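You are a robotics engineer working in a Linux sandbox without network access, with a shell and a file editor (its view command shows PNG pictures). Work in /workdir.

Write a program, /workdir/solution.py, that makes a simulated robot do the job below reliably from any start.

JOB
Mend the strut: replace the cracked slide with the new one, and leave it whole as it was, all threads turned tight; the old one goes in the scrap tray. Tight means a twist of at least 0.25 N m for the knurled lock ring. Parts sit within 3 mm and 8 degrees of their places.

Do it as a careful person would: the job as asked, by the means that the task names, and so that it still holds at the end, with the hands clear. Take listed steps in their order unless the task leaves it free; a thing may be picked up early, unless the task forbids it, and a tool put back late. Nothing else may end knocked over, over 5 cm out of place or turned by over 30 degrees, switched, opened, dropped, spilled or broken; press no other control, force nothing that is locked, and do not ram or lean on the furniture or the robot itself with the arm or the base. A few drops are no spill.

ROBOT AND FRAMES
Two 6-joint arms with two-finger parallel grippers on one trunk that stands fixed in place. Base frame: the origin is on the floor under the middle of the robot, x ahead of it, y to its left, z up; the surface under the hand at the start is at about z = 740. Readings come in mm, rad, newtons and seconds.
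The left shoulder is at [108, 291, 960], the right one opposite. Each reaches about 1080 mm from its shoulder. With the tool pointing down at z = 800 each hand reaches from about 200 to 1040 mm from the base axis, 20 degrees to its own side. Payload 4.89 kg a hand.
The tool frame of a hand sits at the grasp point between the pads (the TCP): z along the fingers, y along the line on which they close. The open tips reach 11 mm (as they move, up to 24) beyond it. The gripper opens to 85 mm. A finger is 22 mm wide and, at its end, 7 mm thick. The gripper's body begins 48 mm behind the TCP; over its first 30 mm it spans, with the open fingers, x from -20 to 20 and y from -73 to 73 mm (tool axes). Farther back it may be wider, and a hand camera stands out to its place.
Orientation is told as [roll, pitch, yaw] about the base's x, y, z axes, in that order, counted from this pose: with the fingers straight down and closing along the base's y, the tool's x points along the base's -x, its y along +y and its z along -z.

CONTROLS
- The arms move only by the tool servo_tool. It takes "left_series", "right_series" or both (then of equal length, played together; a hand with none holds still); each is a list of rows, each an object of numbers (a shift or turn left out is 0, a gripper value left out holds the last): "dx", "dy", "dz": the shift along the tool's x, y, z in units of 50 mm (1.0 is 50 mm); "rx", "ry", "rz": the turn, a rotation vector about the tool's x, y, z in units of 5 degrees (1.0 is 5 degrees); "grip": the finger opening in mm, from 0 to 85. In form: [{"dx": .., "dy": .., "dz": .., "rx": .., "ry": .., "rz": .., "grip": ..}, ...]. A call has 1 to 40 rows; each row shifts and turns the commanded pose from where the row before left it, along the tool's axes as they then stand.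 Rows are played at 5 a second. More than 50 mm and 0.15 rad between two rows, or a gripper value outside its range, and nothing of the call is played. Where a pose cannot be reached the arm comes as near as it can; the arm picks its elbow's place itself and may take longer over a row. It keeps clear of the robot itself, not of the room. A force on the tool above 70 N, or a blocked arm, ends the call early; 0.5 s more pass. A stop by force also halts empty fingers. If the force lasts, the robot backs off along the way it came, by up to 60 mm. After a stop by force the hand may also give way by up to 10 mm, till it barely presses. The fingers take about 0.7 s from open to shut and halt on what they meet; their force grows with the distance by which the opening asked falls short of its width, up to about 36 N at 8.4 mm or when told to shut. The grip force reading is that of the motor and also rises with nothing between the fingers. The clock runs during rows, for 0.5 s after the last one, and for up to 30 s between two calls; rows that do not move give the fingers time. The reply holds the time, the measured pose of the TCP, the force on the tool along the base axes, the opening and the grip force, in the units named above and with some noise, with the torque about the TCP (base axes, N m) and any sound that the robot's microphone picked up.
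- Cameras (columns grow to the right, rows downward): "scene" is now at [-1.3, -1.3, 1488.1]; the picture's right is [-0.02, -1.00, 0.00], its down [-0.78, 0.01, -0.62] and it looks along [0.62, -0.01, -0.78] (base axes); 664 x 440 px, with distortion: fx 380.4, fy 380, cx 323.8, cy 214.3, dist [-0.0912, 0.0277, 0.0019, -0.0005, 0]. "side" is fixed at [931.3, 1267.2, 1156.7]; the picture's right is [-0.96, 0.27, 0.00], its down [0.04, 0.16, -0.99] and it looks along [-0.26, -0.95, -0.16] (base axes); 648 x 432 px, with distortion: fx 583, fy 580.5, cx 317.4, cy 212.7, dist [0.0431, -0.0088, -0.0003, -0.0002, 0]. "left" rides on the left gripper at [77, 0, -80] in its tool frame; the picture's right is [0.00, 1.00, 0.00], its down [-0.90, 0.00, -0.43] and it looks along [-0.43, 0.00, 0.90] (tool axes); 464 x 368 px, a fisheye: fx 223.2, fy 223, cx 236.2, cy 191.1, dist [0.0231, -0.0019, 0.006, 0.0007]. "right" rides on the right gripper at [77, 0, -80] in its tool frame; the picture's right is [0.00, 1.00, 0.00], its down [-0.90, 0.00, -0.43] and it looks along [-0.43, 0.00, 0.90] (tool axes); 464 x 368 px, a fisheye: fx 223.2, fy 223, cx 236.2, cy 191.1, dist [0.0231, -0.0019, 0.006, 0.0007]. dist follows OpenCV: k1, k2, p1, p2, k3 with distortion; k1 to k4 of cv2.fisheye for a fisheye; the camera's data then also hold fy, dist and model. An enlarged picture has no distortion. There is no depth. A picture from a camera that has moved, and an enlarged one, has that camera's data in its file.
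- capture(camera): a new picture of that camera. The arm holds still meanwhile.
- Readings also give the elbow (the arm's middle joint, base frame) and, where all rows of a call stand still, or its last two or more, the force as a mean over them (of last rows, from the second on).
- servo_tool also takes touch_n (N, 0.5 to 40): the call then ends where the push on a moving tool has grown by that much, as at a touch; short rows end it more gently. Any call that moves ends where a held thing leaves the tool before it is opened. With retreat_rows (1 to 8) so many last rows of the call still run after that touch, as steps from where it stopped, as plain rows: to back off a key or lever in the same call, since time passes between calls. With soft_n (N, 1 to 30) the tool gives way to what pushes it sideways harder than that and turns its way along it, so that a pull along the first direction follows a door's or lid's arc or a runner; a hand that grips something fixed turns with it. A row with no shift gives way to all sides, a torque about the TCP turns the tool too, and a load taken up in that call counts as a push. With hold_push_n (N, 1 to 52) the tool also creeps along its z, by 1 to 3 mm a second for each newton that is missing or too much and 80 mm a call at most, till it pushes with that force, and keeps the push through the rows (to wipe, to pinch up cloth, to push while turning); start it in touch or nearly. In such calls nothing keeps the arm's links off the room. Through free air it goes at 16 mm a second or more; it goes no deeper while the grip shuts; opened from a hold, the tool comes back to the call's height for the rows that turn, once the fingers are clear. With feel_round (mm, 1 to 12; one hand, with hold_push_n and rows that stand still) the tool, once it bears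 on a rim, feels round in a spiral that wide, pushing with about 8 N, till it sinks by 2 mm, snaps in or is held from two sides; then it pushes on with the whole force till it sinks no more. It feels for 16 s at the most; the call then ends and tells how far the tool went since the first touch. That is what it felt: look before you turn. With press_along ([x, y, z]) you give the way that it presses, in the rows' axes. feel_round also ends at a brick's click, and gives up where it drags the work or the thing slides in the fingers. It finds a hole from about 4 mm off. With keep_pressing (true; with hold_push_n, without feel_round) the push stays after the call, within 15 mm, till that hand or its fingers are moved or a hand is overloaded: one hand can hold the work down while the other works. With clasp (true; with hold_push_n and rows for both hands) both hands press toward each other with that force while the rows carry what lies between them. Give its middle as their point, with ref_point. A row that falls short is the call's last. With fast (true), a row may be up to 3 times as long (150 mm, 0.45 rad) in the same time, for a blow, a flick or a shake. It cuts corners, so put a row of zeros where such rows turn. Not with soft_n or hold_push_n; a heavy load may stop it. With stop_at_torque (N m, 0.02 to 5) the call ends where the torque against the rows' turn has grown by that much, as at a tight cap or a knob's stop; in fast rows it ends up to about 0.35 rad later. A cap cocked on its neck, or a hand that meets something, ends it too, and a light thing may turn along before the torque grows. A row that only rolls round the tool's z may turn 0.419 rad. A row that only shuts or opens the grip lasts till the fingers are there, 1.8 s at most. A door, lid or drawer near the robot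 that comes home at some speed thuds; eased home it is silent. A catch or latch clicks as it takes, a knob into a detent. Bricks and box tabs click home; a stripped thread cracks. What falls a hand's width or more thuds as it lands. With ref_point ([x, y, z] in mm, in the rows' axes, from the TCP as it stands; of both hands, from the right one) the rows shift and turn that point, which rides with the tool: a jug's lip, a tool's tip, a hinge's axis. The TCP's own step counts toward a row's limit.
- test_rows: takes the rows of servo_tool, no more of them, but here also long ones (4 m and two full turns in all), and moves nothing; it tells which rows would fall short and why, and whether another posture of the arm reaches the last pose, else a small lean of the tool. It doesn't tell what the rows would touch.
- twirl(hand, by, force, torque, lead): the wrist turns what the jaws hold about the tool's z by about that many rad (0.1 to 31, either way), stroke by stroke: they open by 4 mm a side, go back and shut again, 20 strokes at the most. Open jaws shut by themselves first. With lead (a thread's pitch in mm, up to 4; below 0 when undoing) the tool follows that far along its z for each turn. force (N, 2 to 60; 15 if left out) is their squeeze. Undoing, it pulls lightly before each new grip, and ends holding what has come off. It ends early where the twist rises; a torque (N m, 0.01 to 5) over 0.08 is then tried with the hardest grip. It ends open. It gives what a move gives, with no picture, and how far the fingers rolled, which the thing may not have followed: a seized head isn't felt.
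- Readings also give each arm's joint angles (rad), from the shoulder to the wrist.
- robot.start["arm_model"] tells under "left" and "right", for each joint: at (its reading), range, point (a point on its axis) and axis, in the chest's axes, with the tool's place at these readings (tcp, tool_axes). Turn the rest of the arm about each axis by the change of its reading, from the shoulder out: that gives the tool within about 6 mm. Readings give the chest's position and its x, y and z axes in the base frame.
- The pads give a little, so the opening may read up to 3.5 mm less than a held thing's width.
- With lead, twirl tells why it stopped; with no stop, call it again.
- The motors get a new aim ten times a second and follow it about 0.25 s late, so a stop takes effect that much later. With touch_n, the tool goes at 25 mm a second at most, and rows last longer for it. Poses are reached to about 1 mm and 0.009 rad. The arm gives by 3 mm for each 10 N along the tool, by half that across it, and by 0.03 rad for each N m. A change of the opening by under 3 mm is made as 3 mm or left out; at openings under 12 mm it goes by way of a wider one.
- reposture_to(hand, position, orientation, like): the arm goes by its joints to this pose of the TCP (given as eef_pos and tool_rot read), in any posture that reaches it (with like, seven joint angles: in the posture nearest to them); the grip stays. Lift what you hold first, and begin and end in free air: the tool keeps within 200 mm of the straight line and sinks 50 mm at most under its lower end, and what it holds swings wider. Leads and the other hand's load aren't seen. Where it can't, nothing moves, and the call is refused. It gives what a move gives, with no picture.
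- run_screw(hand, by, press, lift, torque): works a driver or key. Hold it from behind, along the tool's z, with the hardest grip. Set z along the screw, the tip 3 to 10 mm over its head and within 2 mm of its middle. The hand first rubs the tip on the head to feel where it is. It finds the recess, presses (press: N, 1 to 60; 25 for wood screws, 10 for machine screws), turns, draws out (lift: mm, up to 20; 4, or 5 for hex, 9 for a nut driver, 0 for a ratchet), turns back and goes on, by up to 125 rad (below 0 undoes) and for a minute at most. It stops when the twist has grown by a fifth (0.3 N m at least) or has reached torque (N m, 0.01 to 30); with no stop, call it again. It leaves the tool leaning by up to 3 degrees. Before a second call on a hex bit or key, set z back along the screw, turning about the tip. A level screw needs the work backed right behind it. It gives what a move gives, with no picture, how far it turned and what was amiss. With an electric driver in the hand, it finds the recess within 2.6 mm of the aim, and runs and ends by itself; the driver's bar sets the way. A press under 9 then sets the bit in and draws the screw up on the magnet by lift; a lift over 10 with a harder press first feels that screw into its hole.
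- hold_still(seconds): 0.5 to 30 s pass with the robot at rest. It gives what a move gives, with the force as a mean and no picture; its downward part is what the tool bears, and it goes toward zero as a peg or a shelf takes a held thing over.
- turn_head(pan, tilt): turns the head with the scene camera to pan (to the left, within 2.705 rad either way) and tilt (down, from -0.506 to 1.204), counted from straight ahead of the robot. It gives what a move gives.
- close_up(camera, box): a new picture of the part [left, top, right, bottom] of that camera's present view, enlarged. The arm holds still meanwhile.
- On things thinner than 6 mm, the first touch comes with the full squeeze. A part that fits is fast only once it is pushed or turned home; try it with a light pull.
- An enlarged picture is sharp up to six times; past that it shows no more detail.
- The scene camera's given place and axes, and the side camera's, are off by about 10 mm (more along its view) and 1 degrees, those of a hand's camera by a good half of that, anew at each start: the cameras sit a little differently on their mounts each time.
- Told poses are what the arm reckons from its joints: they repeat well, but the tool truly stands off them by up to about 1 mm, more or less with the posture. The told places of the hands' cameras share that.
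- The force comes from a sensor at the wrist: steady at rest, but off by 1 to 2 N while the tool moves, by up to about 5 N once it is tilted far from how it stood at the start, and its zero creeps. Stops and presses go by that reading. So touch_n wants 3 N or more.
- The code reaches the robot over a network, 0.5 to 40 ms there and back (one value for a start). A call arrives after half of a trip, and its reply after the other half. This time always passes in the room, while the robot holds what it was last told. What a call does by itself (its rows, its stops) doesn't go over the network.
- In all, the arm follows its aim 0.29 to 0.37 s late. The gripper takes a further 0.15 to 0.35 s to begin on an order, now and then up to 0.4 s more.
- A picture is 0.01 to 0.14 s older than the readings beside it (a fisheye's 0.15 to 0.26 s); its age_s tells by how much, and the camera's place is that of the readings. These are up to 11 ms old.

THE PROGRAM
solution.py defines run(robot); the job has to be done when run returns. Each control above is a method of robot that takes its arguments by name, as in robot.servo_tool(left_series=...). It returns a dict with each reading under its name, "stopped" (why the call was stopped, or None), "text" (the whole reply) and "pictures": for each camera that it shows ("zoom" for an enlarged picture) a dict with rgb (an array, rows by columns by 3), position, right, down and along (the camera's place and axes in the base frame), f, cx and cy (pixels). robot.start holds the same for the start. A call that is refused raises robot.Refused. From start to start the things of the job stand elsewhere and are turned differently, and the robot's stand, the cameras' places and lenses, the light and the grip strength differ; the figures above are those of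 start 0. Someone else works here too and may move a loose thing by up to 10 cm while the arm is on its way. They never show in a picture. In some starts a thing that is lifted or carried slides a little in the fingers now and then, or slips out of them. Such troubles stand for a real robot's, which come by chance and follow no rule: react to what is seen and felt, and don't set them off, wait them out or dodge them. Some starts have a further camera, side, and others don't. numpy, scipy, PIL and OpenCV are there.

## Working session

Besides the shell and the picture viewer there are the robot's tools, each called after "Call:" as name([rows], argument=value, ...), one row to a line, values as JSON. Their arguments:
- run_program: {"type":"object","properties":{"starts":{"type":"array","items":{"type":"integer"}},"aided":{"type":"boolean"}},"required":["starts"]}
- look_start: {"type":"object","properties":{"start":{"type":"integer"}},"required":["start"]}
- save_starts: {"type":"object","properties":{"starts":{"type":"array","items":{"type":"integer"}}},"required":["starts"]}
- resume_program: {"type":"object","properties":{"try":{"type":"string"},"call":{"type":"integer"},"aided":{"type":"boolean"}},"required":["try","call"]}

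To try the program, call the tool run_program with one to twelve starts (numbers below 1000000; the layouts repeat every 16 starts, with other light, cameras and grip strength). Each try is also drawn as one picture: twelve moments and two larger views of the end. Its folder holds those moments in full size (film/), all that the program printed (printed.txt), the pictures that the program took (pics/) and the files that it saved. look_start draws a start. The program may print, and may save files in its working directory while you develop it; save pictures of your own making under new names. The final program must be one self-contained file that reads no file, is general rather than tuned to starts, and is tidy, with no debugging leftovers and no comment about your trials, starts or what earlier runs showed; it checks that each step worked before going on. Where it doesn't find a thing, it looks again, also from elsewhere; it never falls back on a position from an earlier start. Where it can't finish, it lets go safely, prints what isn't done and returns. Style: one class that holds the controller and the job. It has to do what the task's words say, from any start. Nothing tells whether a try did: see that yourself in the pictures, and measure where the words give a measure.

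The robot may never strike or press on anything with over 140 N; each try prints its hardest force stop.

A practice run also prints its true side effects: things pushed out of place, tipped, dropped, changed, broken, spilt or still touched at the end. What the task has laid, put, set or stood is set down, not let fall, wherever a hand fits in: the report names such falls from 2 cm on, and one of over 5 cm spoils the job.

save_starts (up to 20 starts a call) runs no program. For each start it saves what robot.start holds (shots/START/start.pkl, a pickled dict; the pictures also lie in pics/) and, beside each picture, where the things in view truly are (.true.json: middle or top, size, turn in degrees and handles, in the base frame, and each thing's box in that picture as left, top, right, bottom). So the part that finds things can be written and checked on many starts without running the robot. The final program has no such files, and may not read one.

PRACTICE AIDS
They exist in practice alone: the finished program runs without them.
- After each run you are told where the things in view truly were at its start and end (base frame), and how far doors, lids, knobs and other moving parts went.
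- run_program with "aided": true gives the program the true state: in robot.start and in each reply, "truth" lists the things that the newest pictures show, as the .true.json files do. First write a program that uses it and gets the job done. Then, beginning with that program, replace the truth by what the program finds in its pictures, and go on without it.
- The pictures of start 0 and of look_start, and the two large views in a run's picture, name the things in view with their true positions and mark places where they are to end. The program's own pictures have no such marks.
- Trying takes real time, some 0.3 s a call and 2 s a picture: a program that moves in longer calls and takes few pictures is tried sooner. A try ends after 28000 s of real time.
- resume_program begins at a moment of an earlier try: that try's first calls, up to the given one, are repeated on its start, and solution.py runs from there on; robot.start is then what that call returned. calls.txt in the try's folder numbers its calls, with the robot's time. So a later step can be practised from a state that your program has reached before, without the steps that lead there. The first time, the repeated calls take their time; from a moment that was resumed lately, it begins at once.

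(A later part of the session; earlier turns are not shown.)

Call:
run_program(starts=[134,135,136,137,138,139,140,141,142,143])

```text
start 134: the program ran to its end; ended at 818 s after 416 calls; force stops 0; side effects: none; picture: runs/067_start134/film.png
truly, at the start (base frame, mm): new slide middle [773.0, 666.0, 755.0], turned -138.0 degrees; brace tube middle [777.0, 431.0, 808.0], turned -135.0 degrees; brace pin middle [703.0, 372.0, 808.0], turned -135.0 degrees; spacer sleeve middle [689.0, 343.0, 833.0], turned -135.0 degrees; strap collar middle [682.0, 336.0, 851.0], turned -135.0 degrees; knurled lock ring middle [689.0, 343.0, 866.0], turned -135.0 degrees; eye cap middle [689.0, 343.0, 907.0], turned -135.0 degrees; cracked slide middle [699.0, 353.0, 807.0], turned -135.0 degrees; scrap tray top [607.0, 189.0, 744.0], turned -145.0 degrees
truly, at the end (base frame, mm): new slide middle [699.0, 352.0, 807.0], turned -137.0 degrees; brace tube middle [777.0, 430.0, 808.0], turned -134.0 degrees; brace pin middle [703.0, 371.0, 808.0], turned -134.0 degrees; spacer sleeve middle [689.0, 344.0, 833.0], turned -135.0 degrees; strap collar middle [682.0, 336.0, 851.0], turned -135.0 degrees; knurled lock ring middle [689.0, 343.0, 866.0], turned -39.0 degrees; eye cap middle [689.0, 343.0, 907.0], turned -135.0 degrees; cracked slide middle [605.0, 188.0, 759.0], turned -135.0 degrees; scrap tray top [607.0, 189.0, 744.0], turned -145.0 degrees; scrap tray middle [607.0, 189.0, 755.0], turned -145.0 degrees; set screw box middle [679.0, -57.0, 762.0], turned -138.0 degrees; strut leaflet middle [945.0, 298.0, 873.0], turned -139.0 degrees
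The strut is mended, and the old slide is in the scrap tray.

start 135: the program ran to its end; ended at 982 s after 533 calls; force stops 0; side effects: none; picture: runs/067_start135/film.png
truly, at the start (base frame, mm): new slide middle [1059.0, 521.0, 755.0], turned 177.0 degrees; brace tube middle [848.0, 289.0, 808.0], turned -135.0 degrees; brace pin middle [774.0, 230.0, 808.0], turned -135.0 degrees; spacer sleeve middle [760.0, 202.0, 833.0], turned -135.0 degrees; strap collar middle [753.0, 194.0, 851.0], turned -135.0 degrees; knurled lock ring middle [760.0, 202.0, 866.0], turned -135.0 degrees; eye cap middle [760.0, 202.0, 907.0], turned -135.0 degrees; cracked slide middle [770.0, 211.0, 807.0], turned -135.0 degrees; scrap tray top [585.0, 108.0, 744.0], turned -135.0 degrees; set screw box middle [750.0, -198.0, 762.0], turned -138.0 degrees; scrap tray middle [585.0, 108.0, 755.0], turned -135.0 degrees
truly, at the end (base frame, mm): new slide middle [770.0, 210.0, 807.0], turned -137.0 degrees; brace tube middle [848.0, 288.0, 808.0], turned -135.0 degrees; brace pin middle [774.0, 229.0, 808.0], turned -134.0 degrees; spacer sleeve middle [760.0, 202.0, 833.0], turned -135.0 degrees; strap collar middle [753.0, 195.0, 851.0], turned -135.0 degrees; knurled lock ring middle [760.0, 202.0, 866.0], turned -2.0 degrees; eye cap middle [760.0, 202.0, 907.0], turned -135.0 degrees; cracked slide middle [584.0, 108.0, 759.0], turned -135.0 degrees; scrap tray top [585.0, 108.0, 744.0], turned -135.0 degrees; scrap tray middle [585.0, 108.0, 755.0], turned -135.0 degrees; set screw box middle [750.0, -198.0, 762.0], turned -138.0 degrees; strut leaflet middle [979.0, 128.0, 873.0], turned -127.0 degrees
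spacer: the spacer has slid too far in the fingers
spacer: the spacer has slid too far in the fingers
ring: the ring has left the fingers
ring: the fingers have missed the ring
The strut is mended, and the old slide is in the scrap tray.

start 136: the program ran to its end; ended at 809 s after 415 calls; force stops 0; side effects: none; picture: runs/067_start136/film.png
truly, at the start (base frame, mm): new slide middle [1052.0, -302.0, 755.0], turned 21.0 degrees; brace tube middle [854.0, -345.0, 808.0], turned -180.0 degrees; brace pin middle [760.0, -334.0, 808.0], turned -180.0 degrees; spacer sleeve middle [730.0, -345.0, 833.0], turned -180.0 degrees; strap collar middle [720.0, -345.0, 851.0], turned -180.0 degrees; knurled lock ring middle [730.0, -345.0, 866.0], turned -180.0 degrees; eye cap middle [730.0, -345.0, 907.0], turned -180.0 degrees; cracked slide middle [744.0, -345.0, 807.0], turned -180.0 degrees; scrap tray top [493.0, -437.0, 744.0], turned -140.0 degrees
truly, at the end (base frame, mm): new slide middle [743.0, -346.0, 807.0], turned 178.0 degrees; brace tube middle [854.0, -346.0, 808.0], turned -180.0 degrees; brace pin middle [759.0, -335.0, 808.0], turned -179.0 degrees; spacer sleeve middle [730.0, -344.0, 833.0], turned 180.0 degrees; strap collar middle [720.0, -344.0, 851.0], turned 180.0 degrees; knurled lock ring middle [730.0, -345.0, 866.0], turned -155.0 degrees; eye cap middle [730.0, -345.0, 907.0], turned 180.0 degrees; cracked slide middle [493.0, -437.0, 759.0], turned -180.0 degrees; scrap tray top [493.0, -437.0, 744.0], turned -140.0 degrees; scrap tray middle [493.0, -437.0, 755.0], turned -140.0 degrees; set screw box middle [440.0, -620.0, 762.0], turned 177.0 degrees; strut leaflet middle [849.0, -595.0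, 873.0], turned -179.0 degrees
The strut is mended, and the old slide is in the scrap tray.

start 137: the program ran to its end; ended at 814 s after 447 calls; force stops 0; side effects: none; picture: runs/067_start137/film.png
truly, at the start (base frame, mm): new slide middle [886.0, 484.0, 755.0], turned 31.0 degrees; brace tube middle [777.0, 218.0, 808.0], turned -135.0 degrees; brace pin middle [703.0, 159.0, 808.0], turned -135.0 degrees; spacer sleeve middle [689.0, 131.0, 833.0], turned -135.0 degrees; strap collar middle [682.0, 124.0, 851.0], turned -135.0 degrees; knurled lock ring middle [689.0, 131.0, 866.0], turned -135.0 degrees; eye cap middle [689.0, 131.0, 907.0], turned -135.0 degrees; cracked slide middle [699.0, 140.0, 807.0], turned -135.0 degrees; scrap tray top [459.0, -78.0, 744.0], turned -132.0 degrees; scrap tray middle [459.0, -78.0, 755.0], turned -132.0 degrees
truly, at the end (base frame, mm): new slide middle [699.0, 139.0, 807.0], turned -137.0 degrees; brace tube middle [778.0, 218.0, 808.0], turned -135.0 degrees; brace pin middle [703.0, 159.0, 808.0], turned -134.0 degrees; spacer sleeve middle [690.0, 131.0, 833.0], turned -135.0 degrees; strap collar middle [683.0, 123.0, 851.0], turned -136.0 degrees; knurled lock ring middle [689.0, 131.0, 866.0], turned 2.0 degrees; eye cap middle [689.0, 131.0, 907.0], turned -135.0 degrees; cracked slide middle [459.0, -79.0, 759.0], turned -136.0 degrees; scrap tray top [459.0, -78.0, 744.0], turned -132.0 degrees; scrap tray middle [459.0, -78.0, 755.0], turned -132.0 degrees; set screw box middle [679.0, -269.0, 762.0], turned -138.0 degrees; strut leaflet middle [900.0, 40.0, 873.0], turned -142.0 degrees
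collar: the collar has left the fingers
The strut is mended, and the old slide is in the scrap tray.

start 138: the program ran to its end; ended at 836 s after 447 calls; force stops 0; side effects: none; picture: runs/067_start138/film.png
truly, at the start (base frame, mm): new slide middle [943.0, -52.0, 755.0], turned -153.0 degrees; brace tube middle [804.0, -195.0, 808.0], turned -180.0 degrees; brace pin middle [710.0, -184.0, 808.0], turned -180.0 degrees; spacer sleeve middle [680.0, -195.0, 833.0], turned -180.0 degrees; strap collar middle [670.0, -195.0, 851.0], turned -180.0 degrees; knurled lock ring middle [680.0, -195.0, 866.0], turned -180.0 degrees; eye cap middle [680.0, -195.0, 907.0], turned -180.0 degrees; cracked slide middle [694.0, -195.0, 807.0], turned -180.0 degrees; scrap tray top [381.0, -78.0, 744.0], turned 161.0 degrees; strut leaflet middle [684.0, -398.0, 873.0], turned -176.0 degrees; set screw box middle [390.0, -470.0, 762.0], turned 177.0 degrees; scrap tray middle [381.0, -78.0, 755.0], turned 161.0 degrees
truly, at the end (base frame, mm): new slide middle [693.0, -194.0, 807.0], turned -180.0 degrees; brace tube middle [803.0, -194.0, 808.0], turned -180.0 degrees; brace pin middle [709.0, -184.0, 808.0], turned -179.0 degrees; spacer sleeve middle [681.0, -195.0, 833.0], turned 180.0 degrees; strap collar middle [670.0, -194.0, 851.0], turned -180.0 degrees; knurled lock ring middle [680.0, -195.0, 866.0], turned -155.0 degrees; eye cap middle [680.0, -195.0, 907.0], turned -180.0 degrees; cracked slide middle [379.0, -76.0, 759.0], turned 180.0 degrees; scrap tray top [381.0, -78.0, 744.0], turned 161.0 degrees; scrap tray middle [381.0, -78.0, 755.0], turned 161.0 degrees; set screw box middle [390.0, -470.0, 762.0], turned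 177.0 degrees; strut leaflet middle [684.0, -398.0, 873.0], turned -176.0 degrees
The strut is mended, and the old slide is in the scrap tray.

start 139: the program ran to its end; ended at 868 s after 458 calls; force stops 0; side effects: none; picture: runs/067_start139/film.png
truly, at the start (base frame, mm): new slide middle [750.0, -274.0, 755.0], turned 117.0 degrees; brace tube middle [804.0, -195.0, 808.0], turned 180.0 degrees; brace pin middle [710.0, -184.0, 808.0], turned -180.0 degrees; spacer sleeve middle [680.0, -195.0, 833.0], turned 180.0 degrees; strap collar middle [670.0, -195.0, 851.0], turned 180.0 degrees; knurled lock ring middle [680.0, -195.0, 866.0], turned -180.0 degrees; eye cap middle [680.0, -195.0, 907.0], turned -180.0 degrees; cracked slide middle [694.0, -195.0, 807.0], turned 180.0 degrees; scrap tray top [416.0, -183.0, 744.0], turned -158.0 degrees; set screw box middle [390.0, -470.0, 762.0], turned 177.0 degrees; strut leaflet middle [789.0, -436.0, 873.0], turned 179.0 degrees
truly, at the end (base frame, mm): new slide middle [693.0, -195.0, 807.0], turned -180.0 degrees; brace tube middle [804.0, -195.0, 808.0], turned -180.0 degrees; brace pin middle [709.0, -184.0, 808.0], turned -179.0 degrees; spacer sleeve middle [680.0, -195.0, 833.0], turned -179.0 degrees; strap collar middle [670.0, -195.0, 851.0], turned 180.0 degrees; knurled lock ring middle [680.0, -195.0, 866.0], turned -46.0 degrees; eye cap middle [680.0, -195.0, 907.0], turned 180.0 degrees; cracked slide middle [397.0, -189.0, 759.0], turned 180.0 degrees; scrap tray top [397.0, -189.0, 744.0], turned -162.0 degrees; scrap tray middle [397.0, -189.0, 755.0], turned -162.0 degrees; set screw box middle [390.0, -470.0, 762.0], turned 177.0 degrees;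 strut leaflet middle [789.0, -436.0, 873.0], turned 179.0 degrees
ring: the ring has left the fingers
The strut is mended, and the old slide is in the scrap tray.

start 140: the program ran to its end; ended at 981 s after 511 calls; force stops 0; side effects: none; picture: runs/067_start140/film.png
truly, at the start (base frame, mm): new slide middle [813.0, 390.0, 755.0], turned 49.0 degrees; brace tube middle [777.0, 218.0, 808.0], turned -135.0 degrees; brace pin middle [703.0, 159.0, 808.0], turned -135.0 degrees; spacer sleeve middle [689.0, 131.0, 833.0], turned -135.0 degrees; strap collar middle [682.0, 124.0, 851.0], turned -135.0 degrees; knurled lock ring middle [689.0, 131.0, 866.0], turned -135.0 degrees; eye cap middle [689.0, 131.0, 907.0], turned -135.0 degrees; cracked slide middle [699.0, 140.0, 807.0], turned -135.0 degrees; scrap tray top [490.0, 33.0, 744.0], turned -151.0 degrees; scrap tray middle [490.0, 33.0, 755.0], turned -151.0 degrees
truly, at the end (base frame, mm): new slide middle [699.0, 139.0, 807.0], turned -137.0 degrees; brace tube middle [778.0, 218.0, 808.0], turned -135.0 degrees; brace pin middle [703.0, 159.0, 808.0], turned -135.0 degrees; spacer sleeve middle [689.0, 131.0, 833.0], turned -138.0 degrees; strap collar middle [683.0, 124.0, 851.0], turned -136.0 degrees; knurled lock ring middle [689.0, 131.0, 866.0], turned 2.0 degrees; eye cap middle [689.0, 131.0, 907.0], turned -135.0 degrees; cracked slide middle [489.0, 32.0, 759.0], turned -135.0 degrees; scrap tray top [490.0, 33.0, 744.0], turned -151.0 degrees; scrap tray middle [490.0, 33.0, 755.0], turned -151.0 degrees; set screw box middle [679.0, -269.0, 762.0], turned -138.0 degrees; strut leaflet middle [885.0, 34.0, 873.0], turned -131.0 degrees
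tube: the tube has left the fingers
ring: the fingers have missed the ring
The strut is mended, and the old slide is in the scrap tray.

start 141: the program ran to its end; ended at 887 s after 463 calls; force stops 0; side effects: none; picture: runs/067_start141/film.png
truly, at the start (base frame, mm): new slide middle [1057.0, -206.0, 755.0], turned 110.0 degrees; brace tube middle [854.0, -245.0, 808.0], turned 180.0 degrees; brace pin middle [760.0, -234.0, 808.0], turned -180.0 degrees; spacer sleeve middle [730.0, -245.0, 833.0], turned 180.0 degrees; strap collar middle [720.0, -245.0, 851.0], turned 180.0 degrees; knurled lock ring middle [730.0, -245.0, 866.0], turned -180.0 degrees; eye cap middle [730.0, -245.0, 907.0], turned -180.0 degrees; cracked slide middle [744.0, -245.0, 807.0], turned 180.0 degrees; scrap tray top [456.0, -253.0, 744.0], turned 178.0 degrees; strut leaflet middle [810.0, -452.0, 873.0], turned -168.0 degrees; set screw box middle [440.0, -520.0, 762.0], turned 177.0 degrees
truly, at the end (base frame, mm): new slide middle [743.0, -246.0, 807.0], turned 178.0 degrees; brace tube middle [853.0, -246.0, 808.0], turned -180.0 degrees; brace pin middle [759.0, -236.0, 808.0], turned -179.0 degrees; spacer sleeve middle [730.0, -245.0, 833.0], turned -180.0 degrees; strap collar middle [720.0, -245.0, 851.0], turned 179.0 degrees; knurled lock ring middle [730.0, -245.0, 866.0], turned -150.0 degrees; eye cap middle [730.0, -245.0, 907.0], turned -180.0 degrees; cracked slide middle [456.0, -253.0, 759.0], turned 180.0 degrees; scrap tray top [456.0, -253.0, 744.0], turned 178.0 degrees; scrap tray middle [456.0, -253.0, 755.0], turned 178.0 degrees; set screw box middle [440.0, -520.0, 762.0], turned 177.0 degrees; strut leaflet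 middle [810.0, -452.0, 873.0], turned -168.0 degrees
spacer: the spacer has slid too far in the fingers
The strut is mended, and the old slide is in the scrap tray.

start 142: the program ran to its end; ended at 947 s after 504 calls; force stops 0; side effects: none; picture: runs/067_start142/film.png
truly, at the start (base frame, mm): new slide middle [993.0, 499.0, 755.0], turned 26.0 degrees; brace tube middle [777.0, 289.0, 808.0], turned -135.0 degrees; brace pin middle [703.0, 230.0, 808.0], turned -135.0 degrees; spacer sleeve middle [689.0, 202.0, 833.0], turned -135.0 degrees; strap collar middle [682.0, 194.0, 851.0], turned -135.0 degrees; knurled lock ring middle [689.0, 202.0, 866.0], turned -135.0 degrees; eye cap middle [689.0, 202.0, 907.0], turned -135.0 degrees; cracked slide middle [699.0, 211.0, 807.0], turned -135.0 degrees; scrap tray top [492.0, 32.0, 744.0], turned -148.0 degrees; scrap tray middle [492.0, 32.0, 755.0], turned -148.0 degrees
truly, at the end (base frame, mm): new slide middle [699.0, 211.0, 807.0], turned -136.0 degrees; brace tube middle [777.0, 289.0, 808.0], turned -135.0 degrees; brace pin middle [703.0, 230.0, 808.0], turned -134.0 degrees; spacer sleeve middle [690.0, 201.0, 833.0], turned -145.0 degrees; strap collar middle [682.0, 194.0, 851.0], turned -135.0 degrees; knurled lock ring middle [689.0, 202.0, 866.0], turned -4.0 degrees; eye cap middle [689.0, 202.0, 907.0], turned -135.0 degrees; cracked slide middle [492.0, 32.0, 759.0], turned -135.0 degrees; scrap tray top [492.0, 32.0, 744.0], turned -148.0 degrees; scrap tray middle [492.0, 32.0, 755.0], turned -148.0 degrees; set screw box middle [679.0, -198.0, 762.0], turned -138.0 degrees; strut leaflet middle [909.0, 185.0, 873.0], turned -136.0 degrees
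ring: the ring has left the fingers
The strut is mended, and the old slide is in the scrap tray.

start 143: the program ran to its end; ended at 904 s after 467 calls; force stops 0; side effects: none; picture: runs/067_start143/film.png
truly, at the start (base frame, mm): new slide middle [1014.0, 488.0, 755.0], turned -83.0 degrees; brace tube middle [777.0, 218.0, 808.0], turned -135.0 degrees; brace pin middle [703.0, 159.0, 808.0], turned -135.0 degrees; spacer sleeve middle [689.0, 131.0, 833.0], turned -135.0 degrees; strap collar middle [682.0, 124.0, 851.0], turned -135.0 degrees; knurled lock ring middle [689.0, 131.0, 866.0], turned -135.0 degrees; eye cap middle [689.0, 131.0, 907.0], turned -135.0 degrees; cracked slide middle [699.0, 140.0, 807.0], turned -135.0 degrees; scrap tray top [479.0, 95.0, 744.0], turned -137.0 degrees; scrap tray middle [479.0, 95.0, 755.0], turned -137.0 degrees
truly, at the end (base frame, mm): new slide middle [699.0, 139.0, 807.0], turned -137.0 degrees; brace tube middle [778.0, 218.0, 808.0], turned -134.0 degrees; brace pin middle [704.0, 158.0, 808.0], turned -135.0 degrees; spacer sleeve middle [690.0, 131.0, 833.0], turned -135.0 degrees; strap collar middle [682.0, 123.0, 851.0], turned -135.0 degrees; knurled lock ring middle [689.0, 131.0, 866.0], turned 3.0 degrees; eye cap middle [689.0, 131.0, 907.0], turned -135.0 degrees; cracked slide middle [480.0, 94.0, 759.0], turned -136.0 degrees; scrap tray top [479.0, 95.0, 744.0], turned -137.0 degrees; scrap tray middle [479.0, 95.0, 755.0], turned -137.0 degrees; strut leaflet middle [866.0, -11.0, 873.0], turned -130.0 degrees; set screw box middle [679.0, -269.0, 762.0], turned -138.0 degrees
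ring: the ring has left the fingers
The strut is mended, and the old slide is in the scrap tray.
```

```bash
cd /workdir && cmp solution.py dev/baseline_067.py && echo "solution = tested file"; for n in $(seq 134 143); do echo "== $n: $(grep -c twirl runs/067_start$n/calls.txt) twirl calls"; grep -i "twirl" runs/067_start$n/calls.txt | tail -1 | cut -c1-220; done; ls runs/067_start139; head -5 runs/067_start139/calls.txt | cut -c1-200
```

```text
solution = tested file
== 134: 1 twirl calls
365 729.6 s twirl
== 135: 1 twirl calls
484 899.6 s twirl
== 136: 1 twirl calls
363 723.5 s twirl
== 137: 1 twirl calls
390 723.1 s twirl
== 138: 1 twirl calls
397 755.2 s twirl
== 139: 1 twirl calls
402 775.2 s twirl
== 140: 1 twirl calls
456 892.2 s twirl
== 141: 1 twirl calls
413 803.8 s twirl
== 142: 1 twirl calls
453 861.6 s twirl
== 143: 1 twirl calls
411 807.4 s twirl
calls.txt
film
film.png
pics
printed.txt
solution.py
1 4.0 s servo_tool
2 4.1 s capture
3 8.2 s servo_tool
4 8.2 s capture
5 12.4 s servo_tool
```

View /workdir/runs/067_start139/film.png

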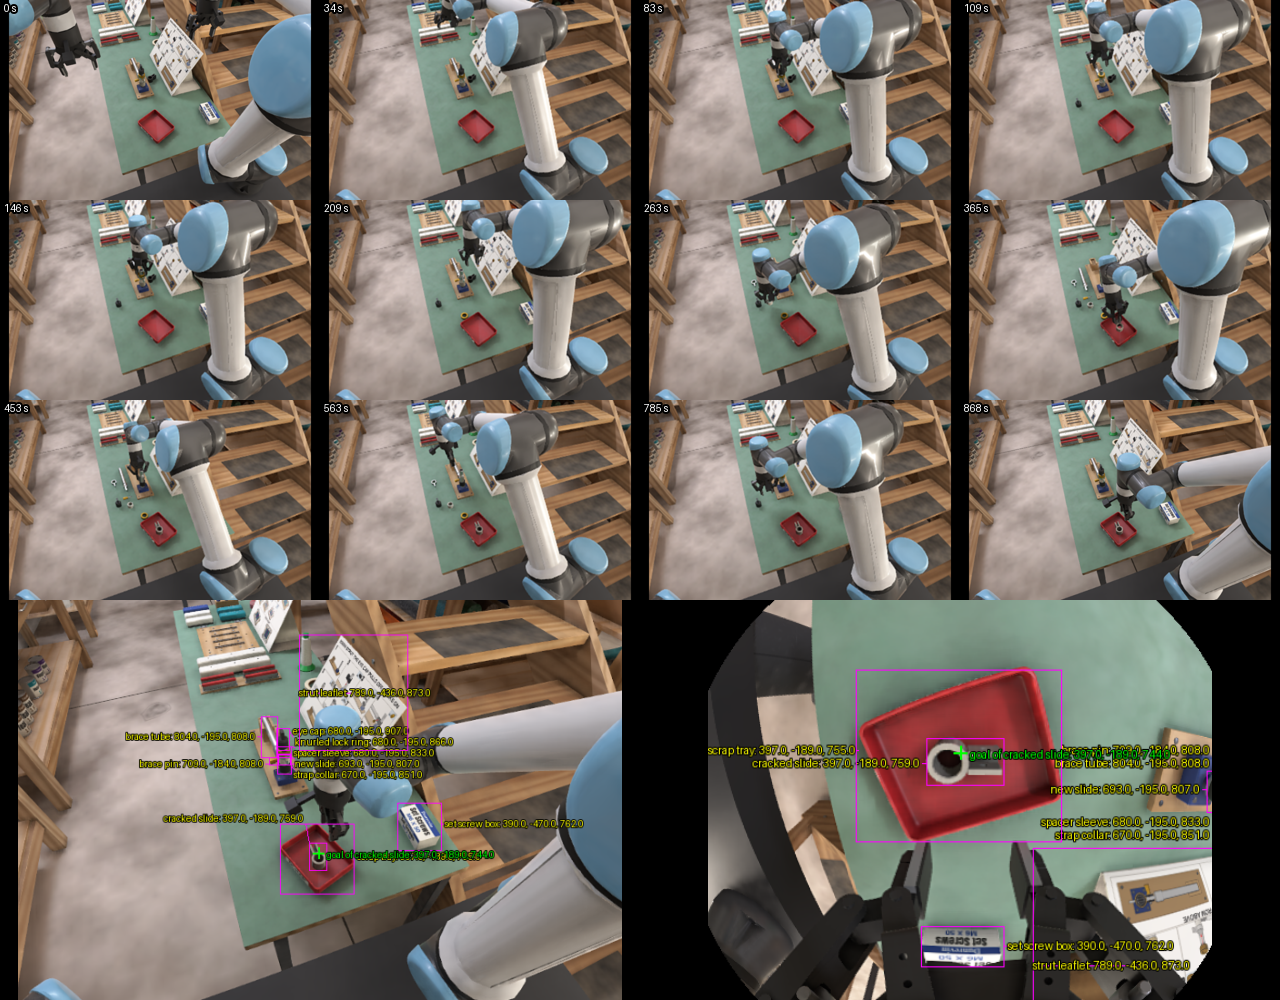

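View /workdir/runs/067_start140/film.png

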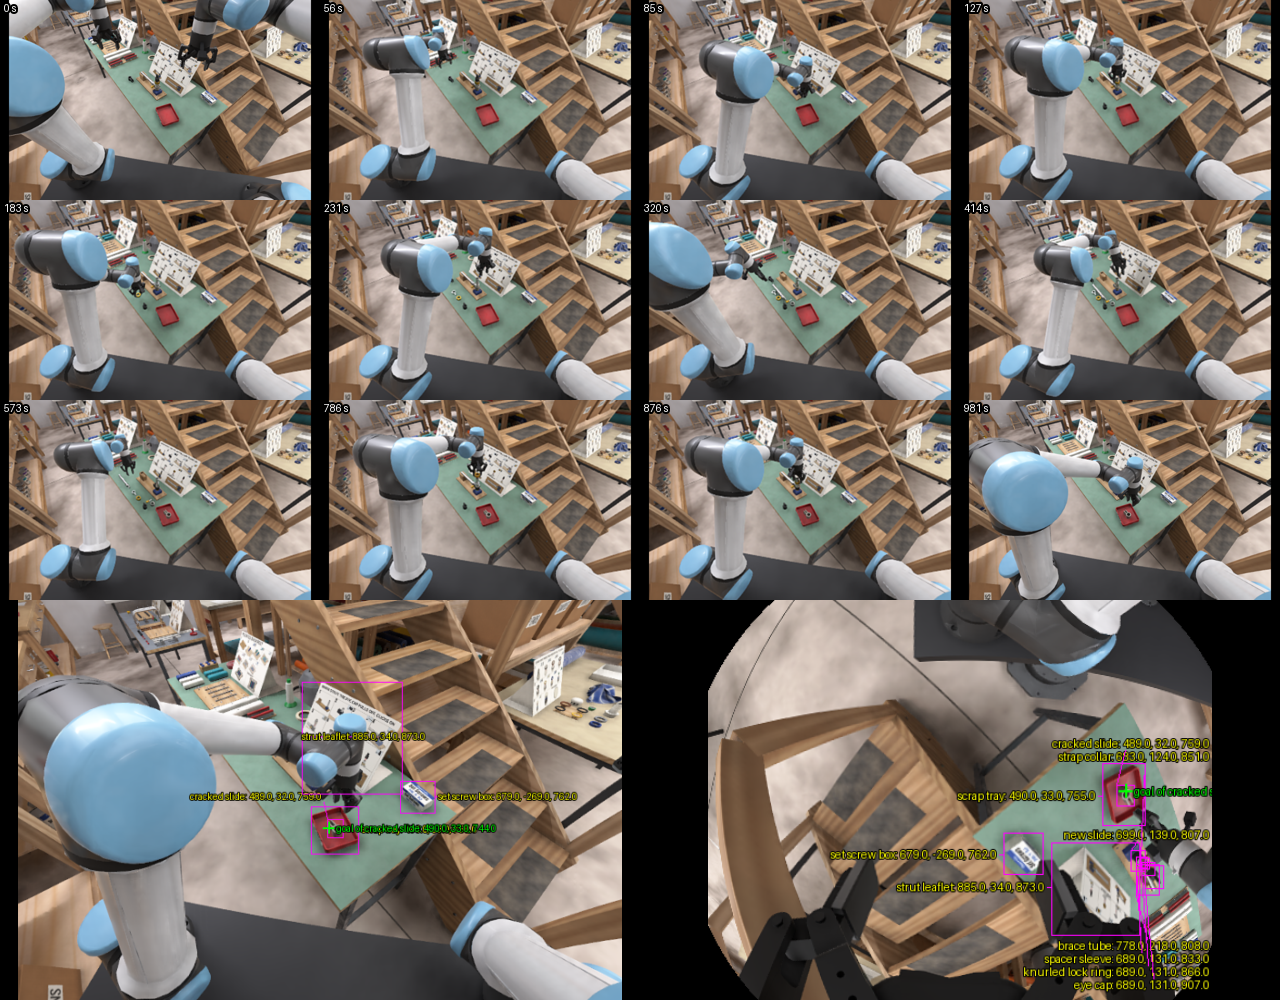

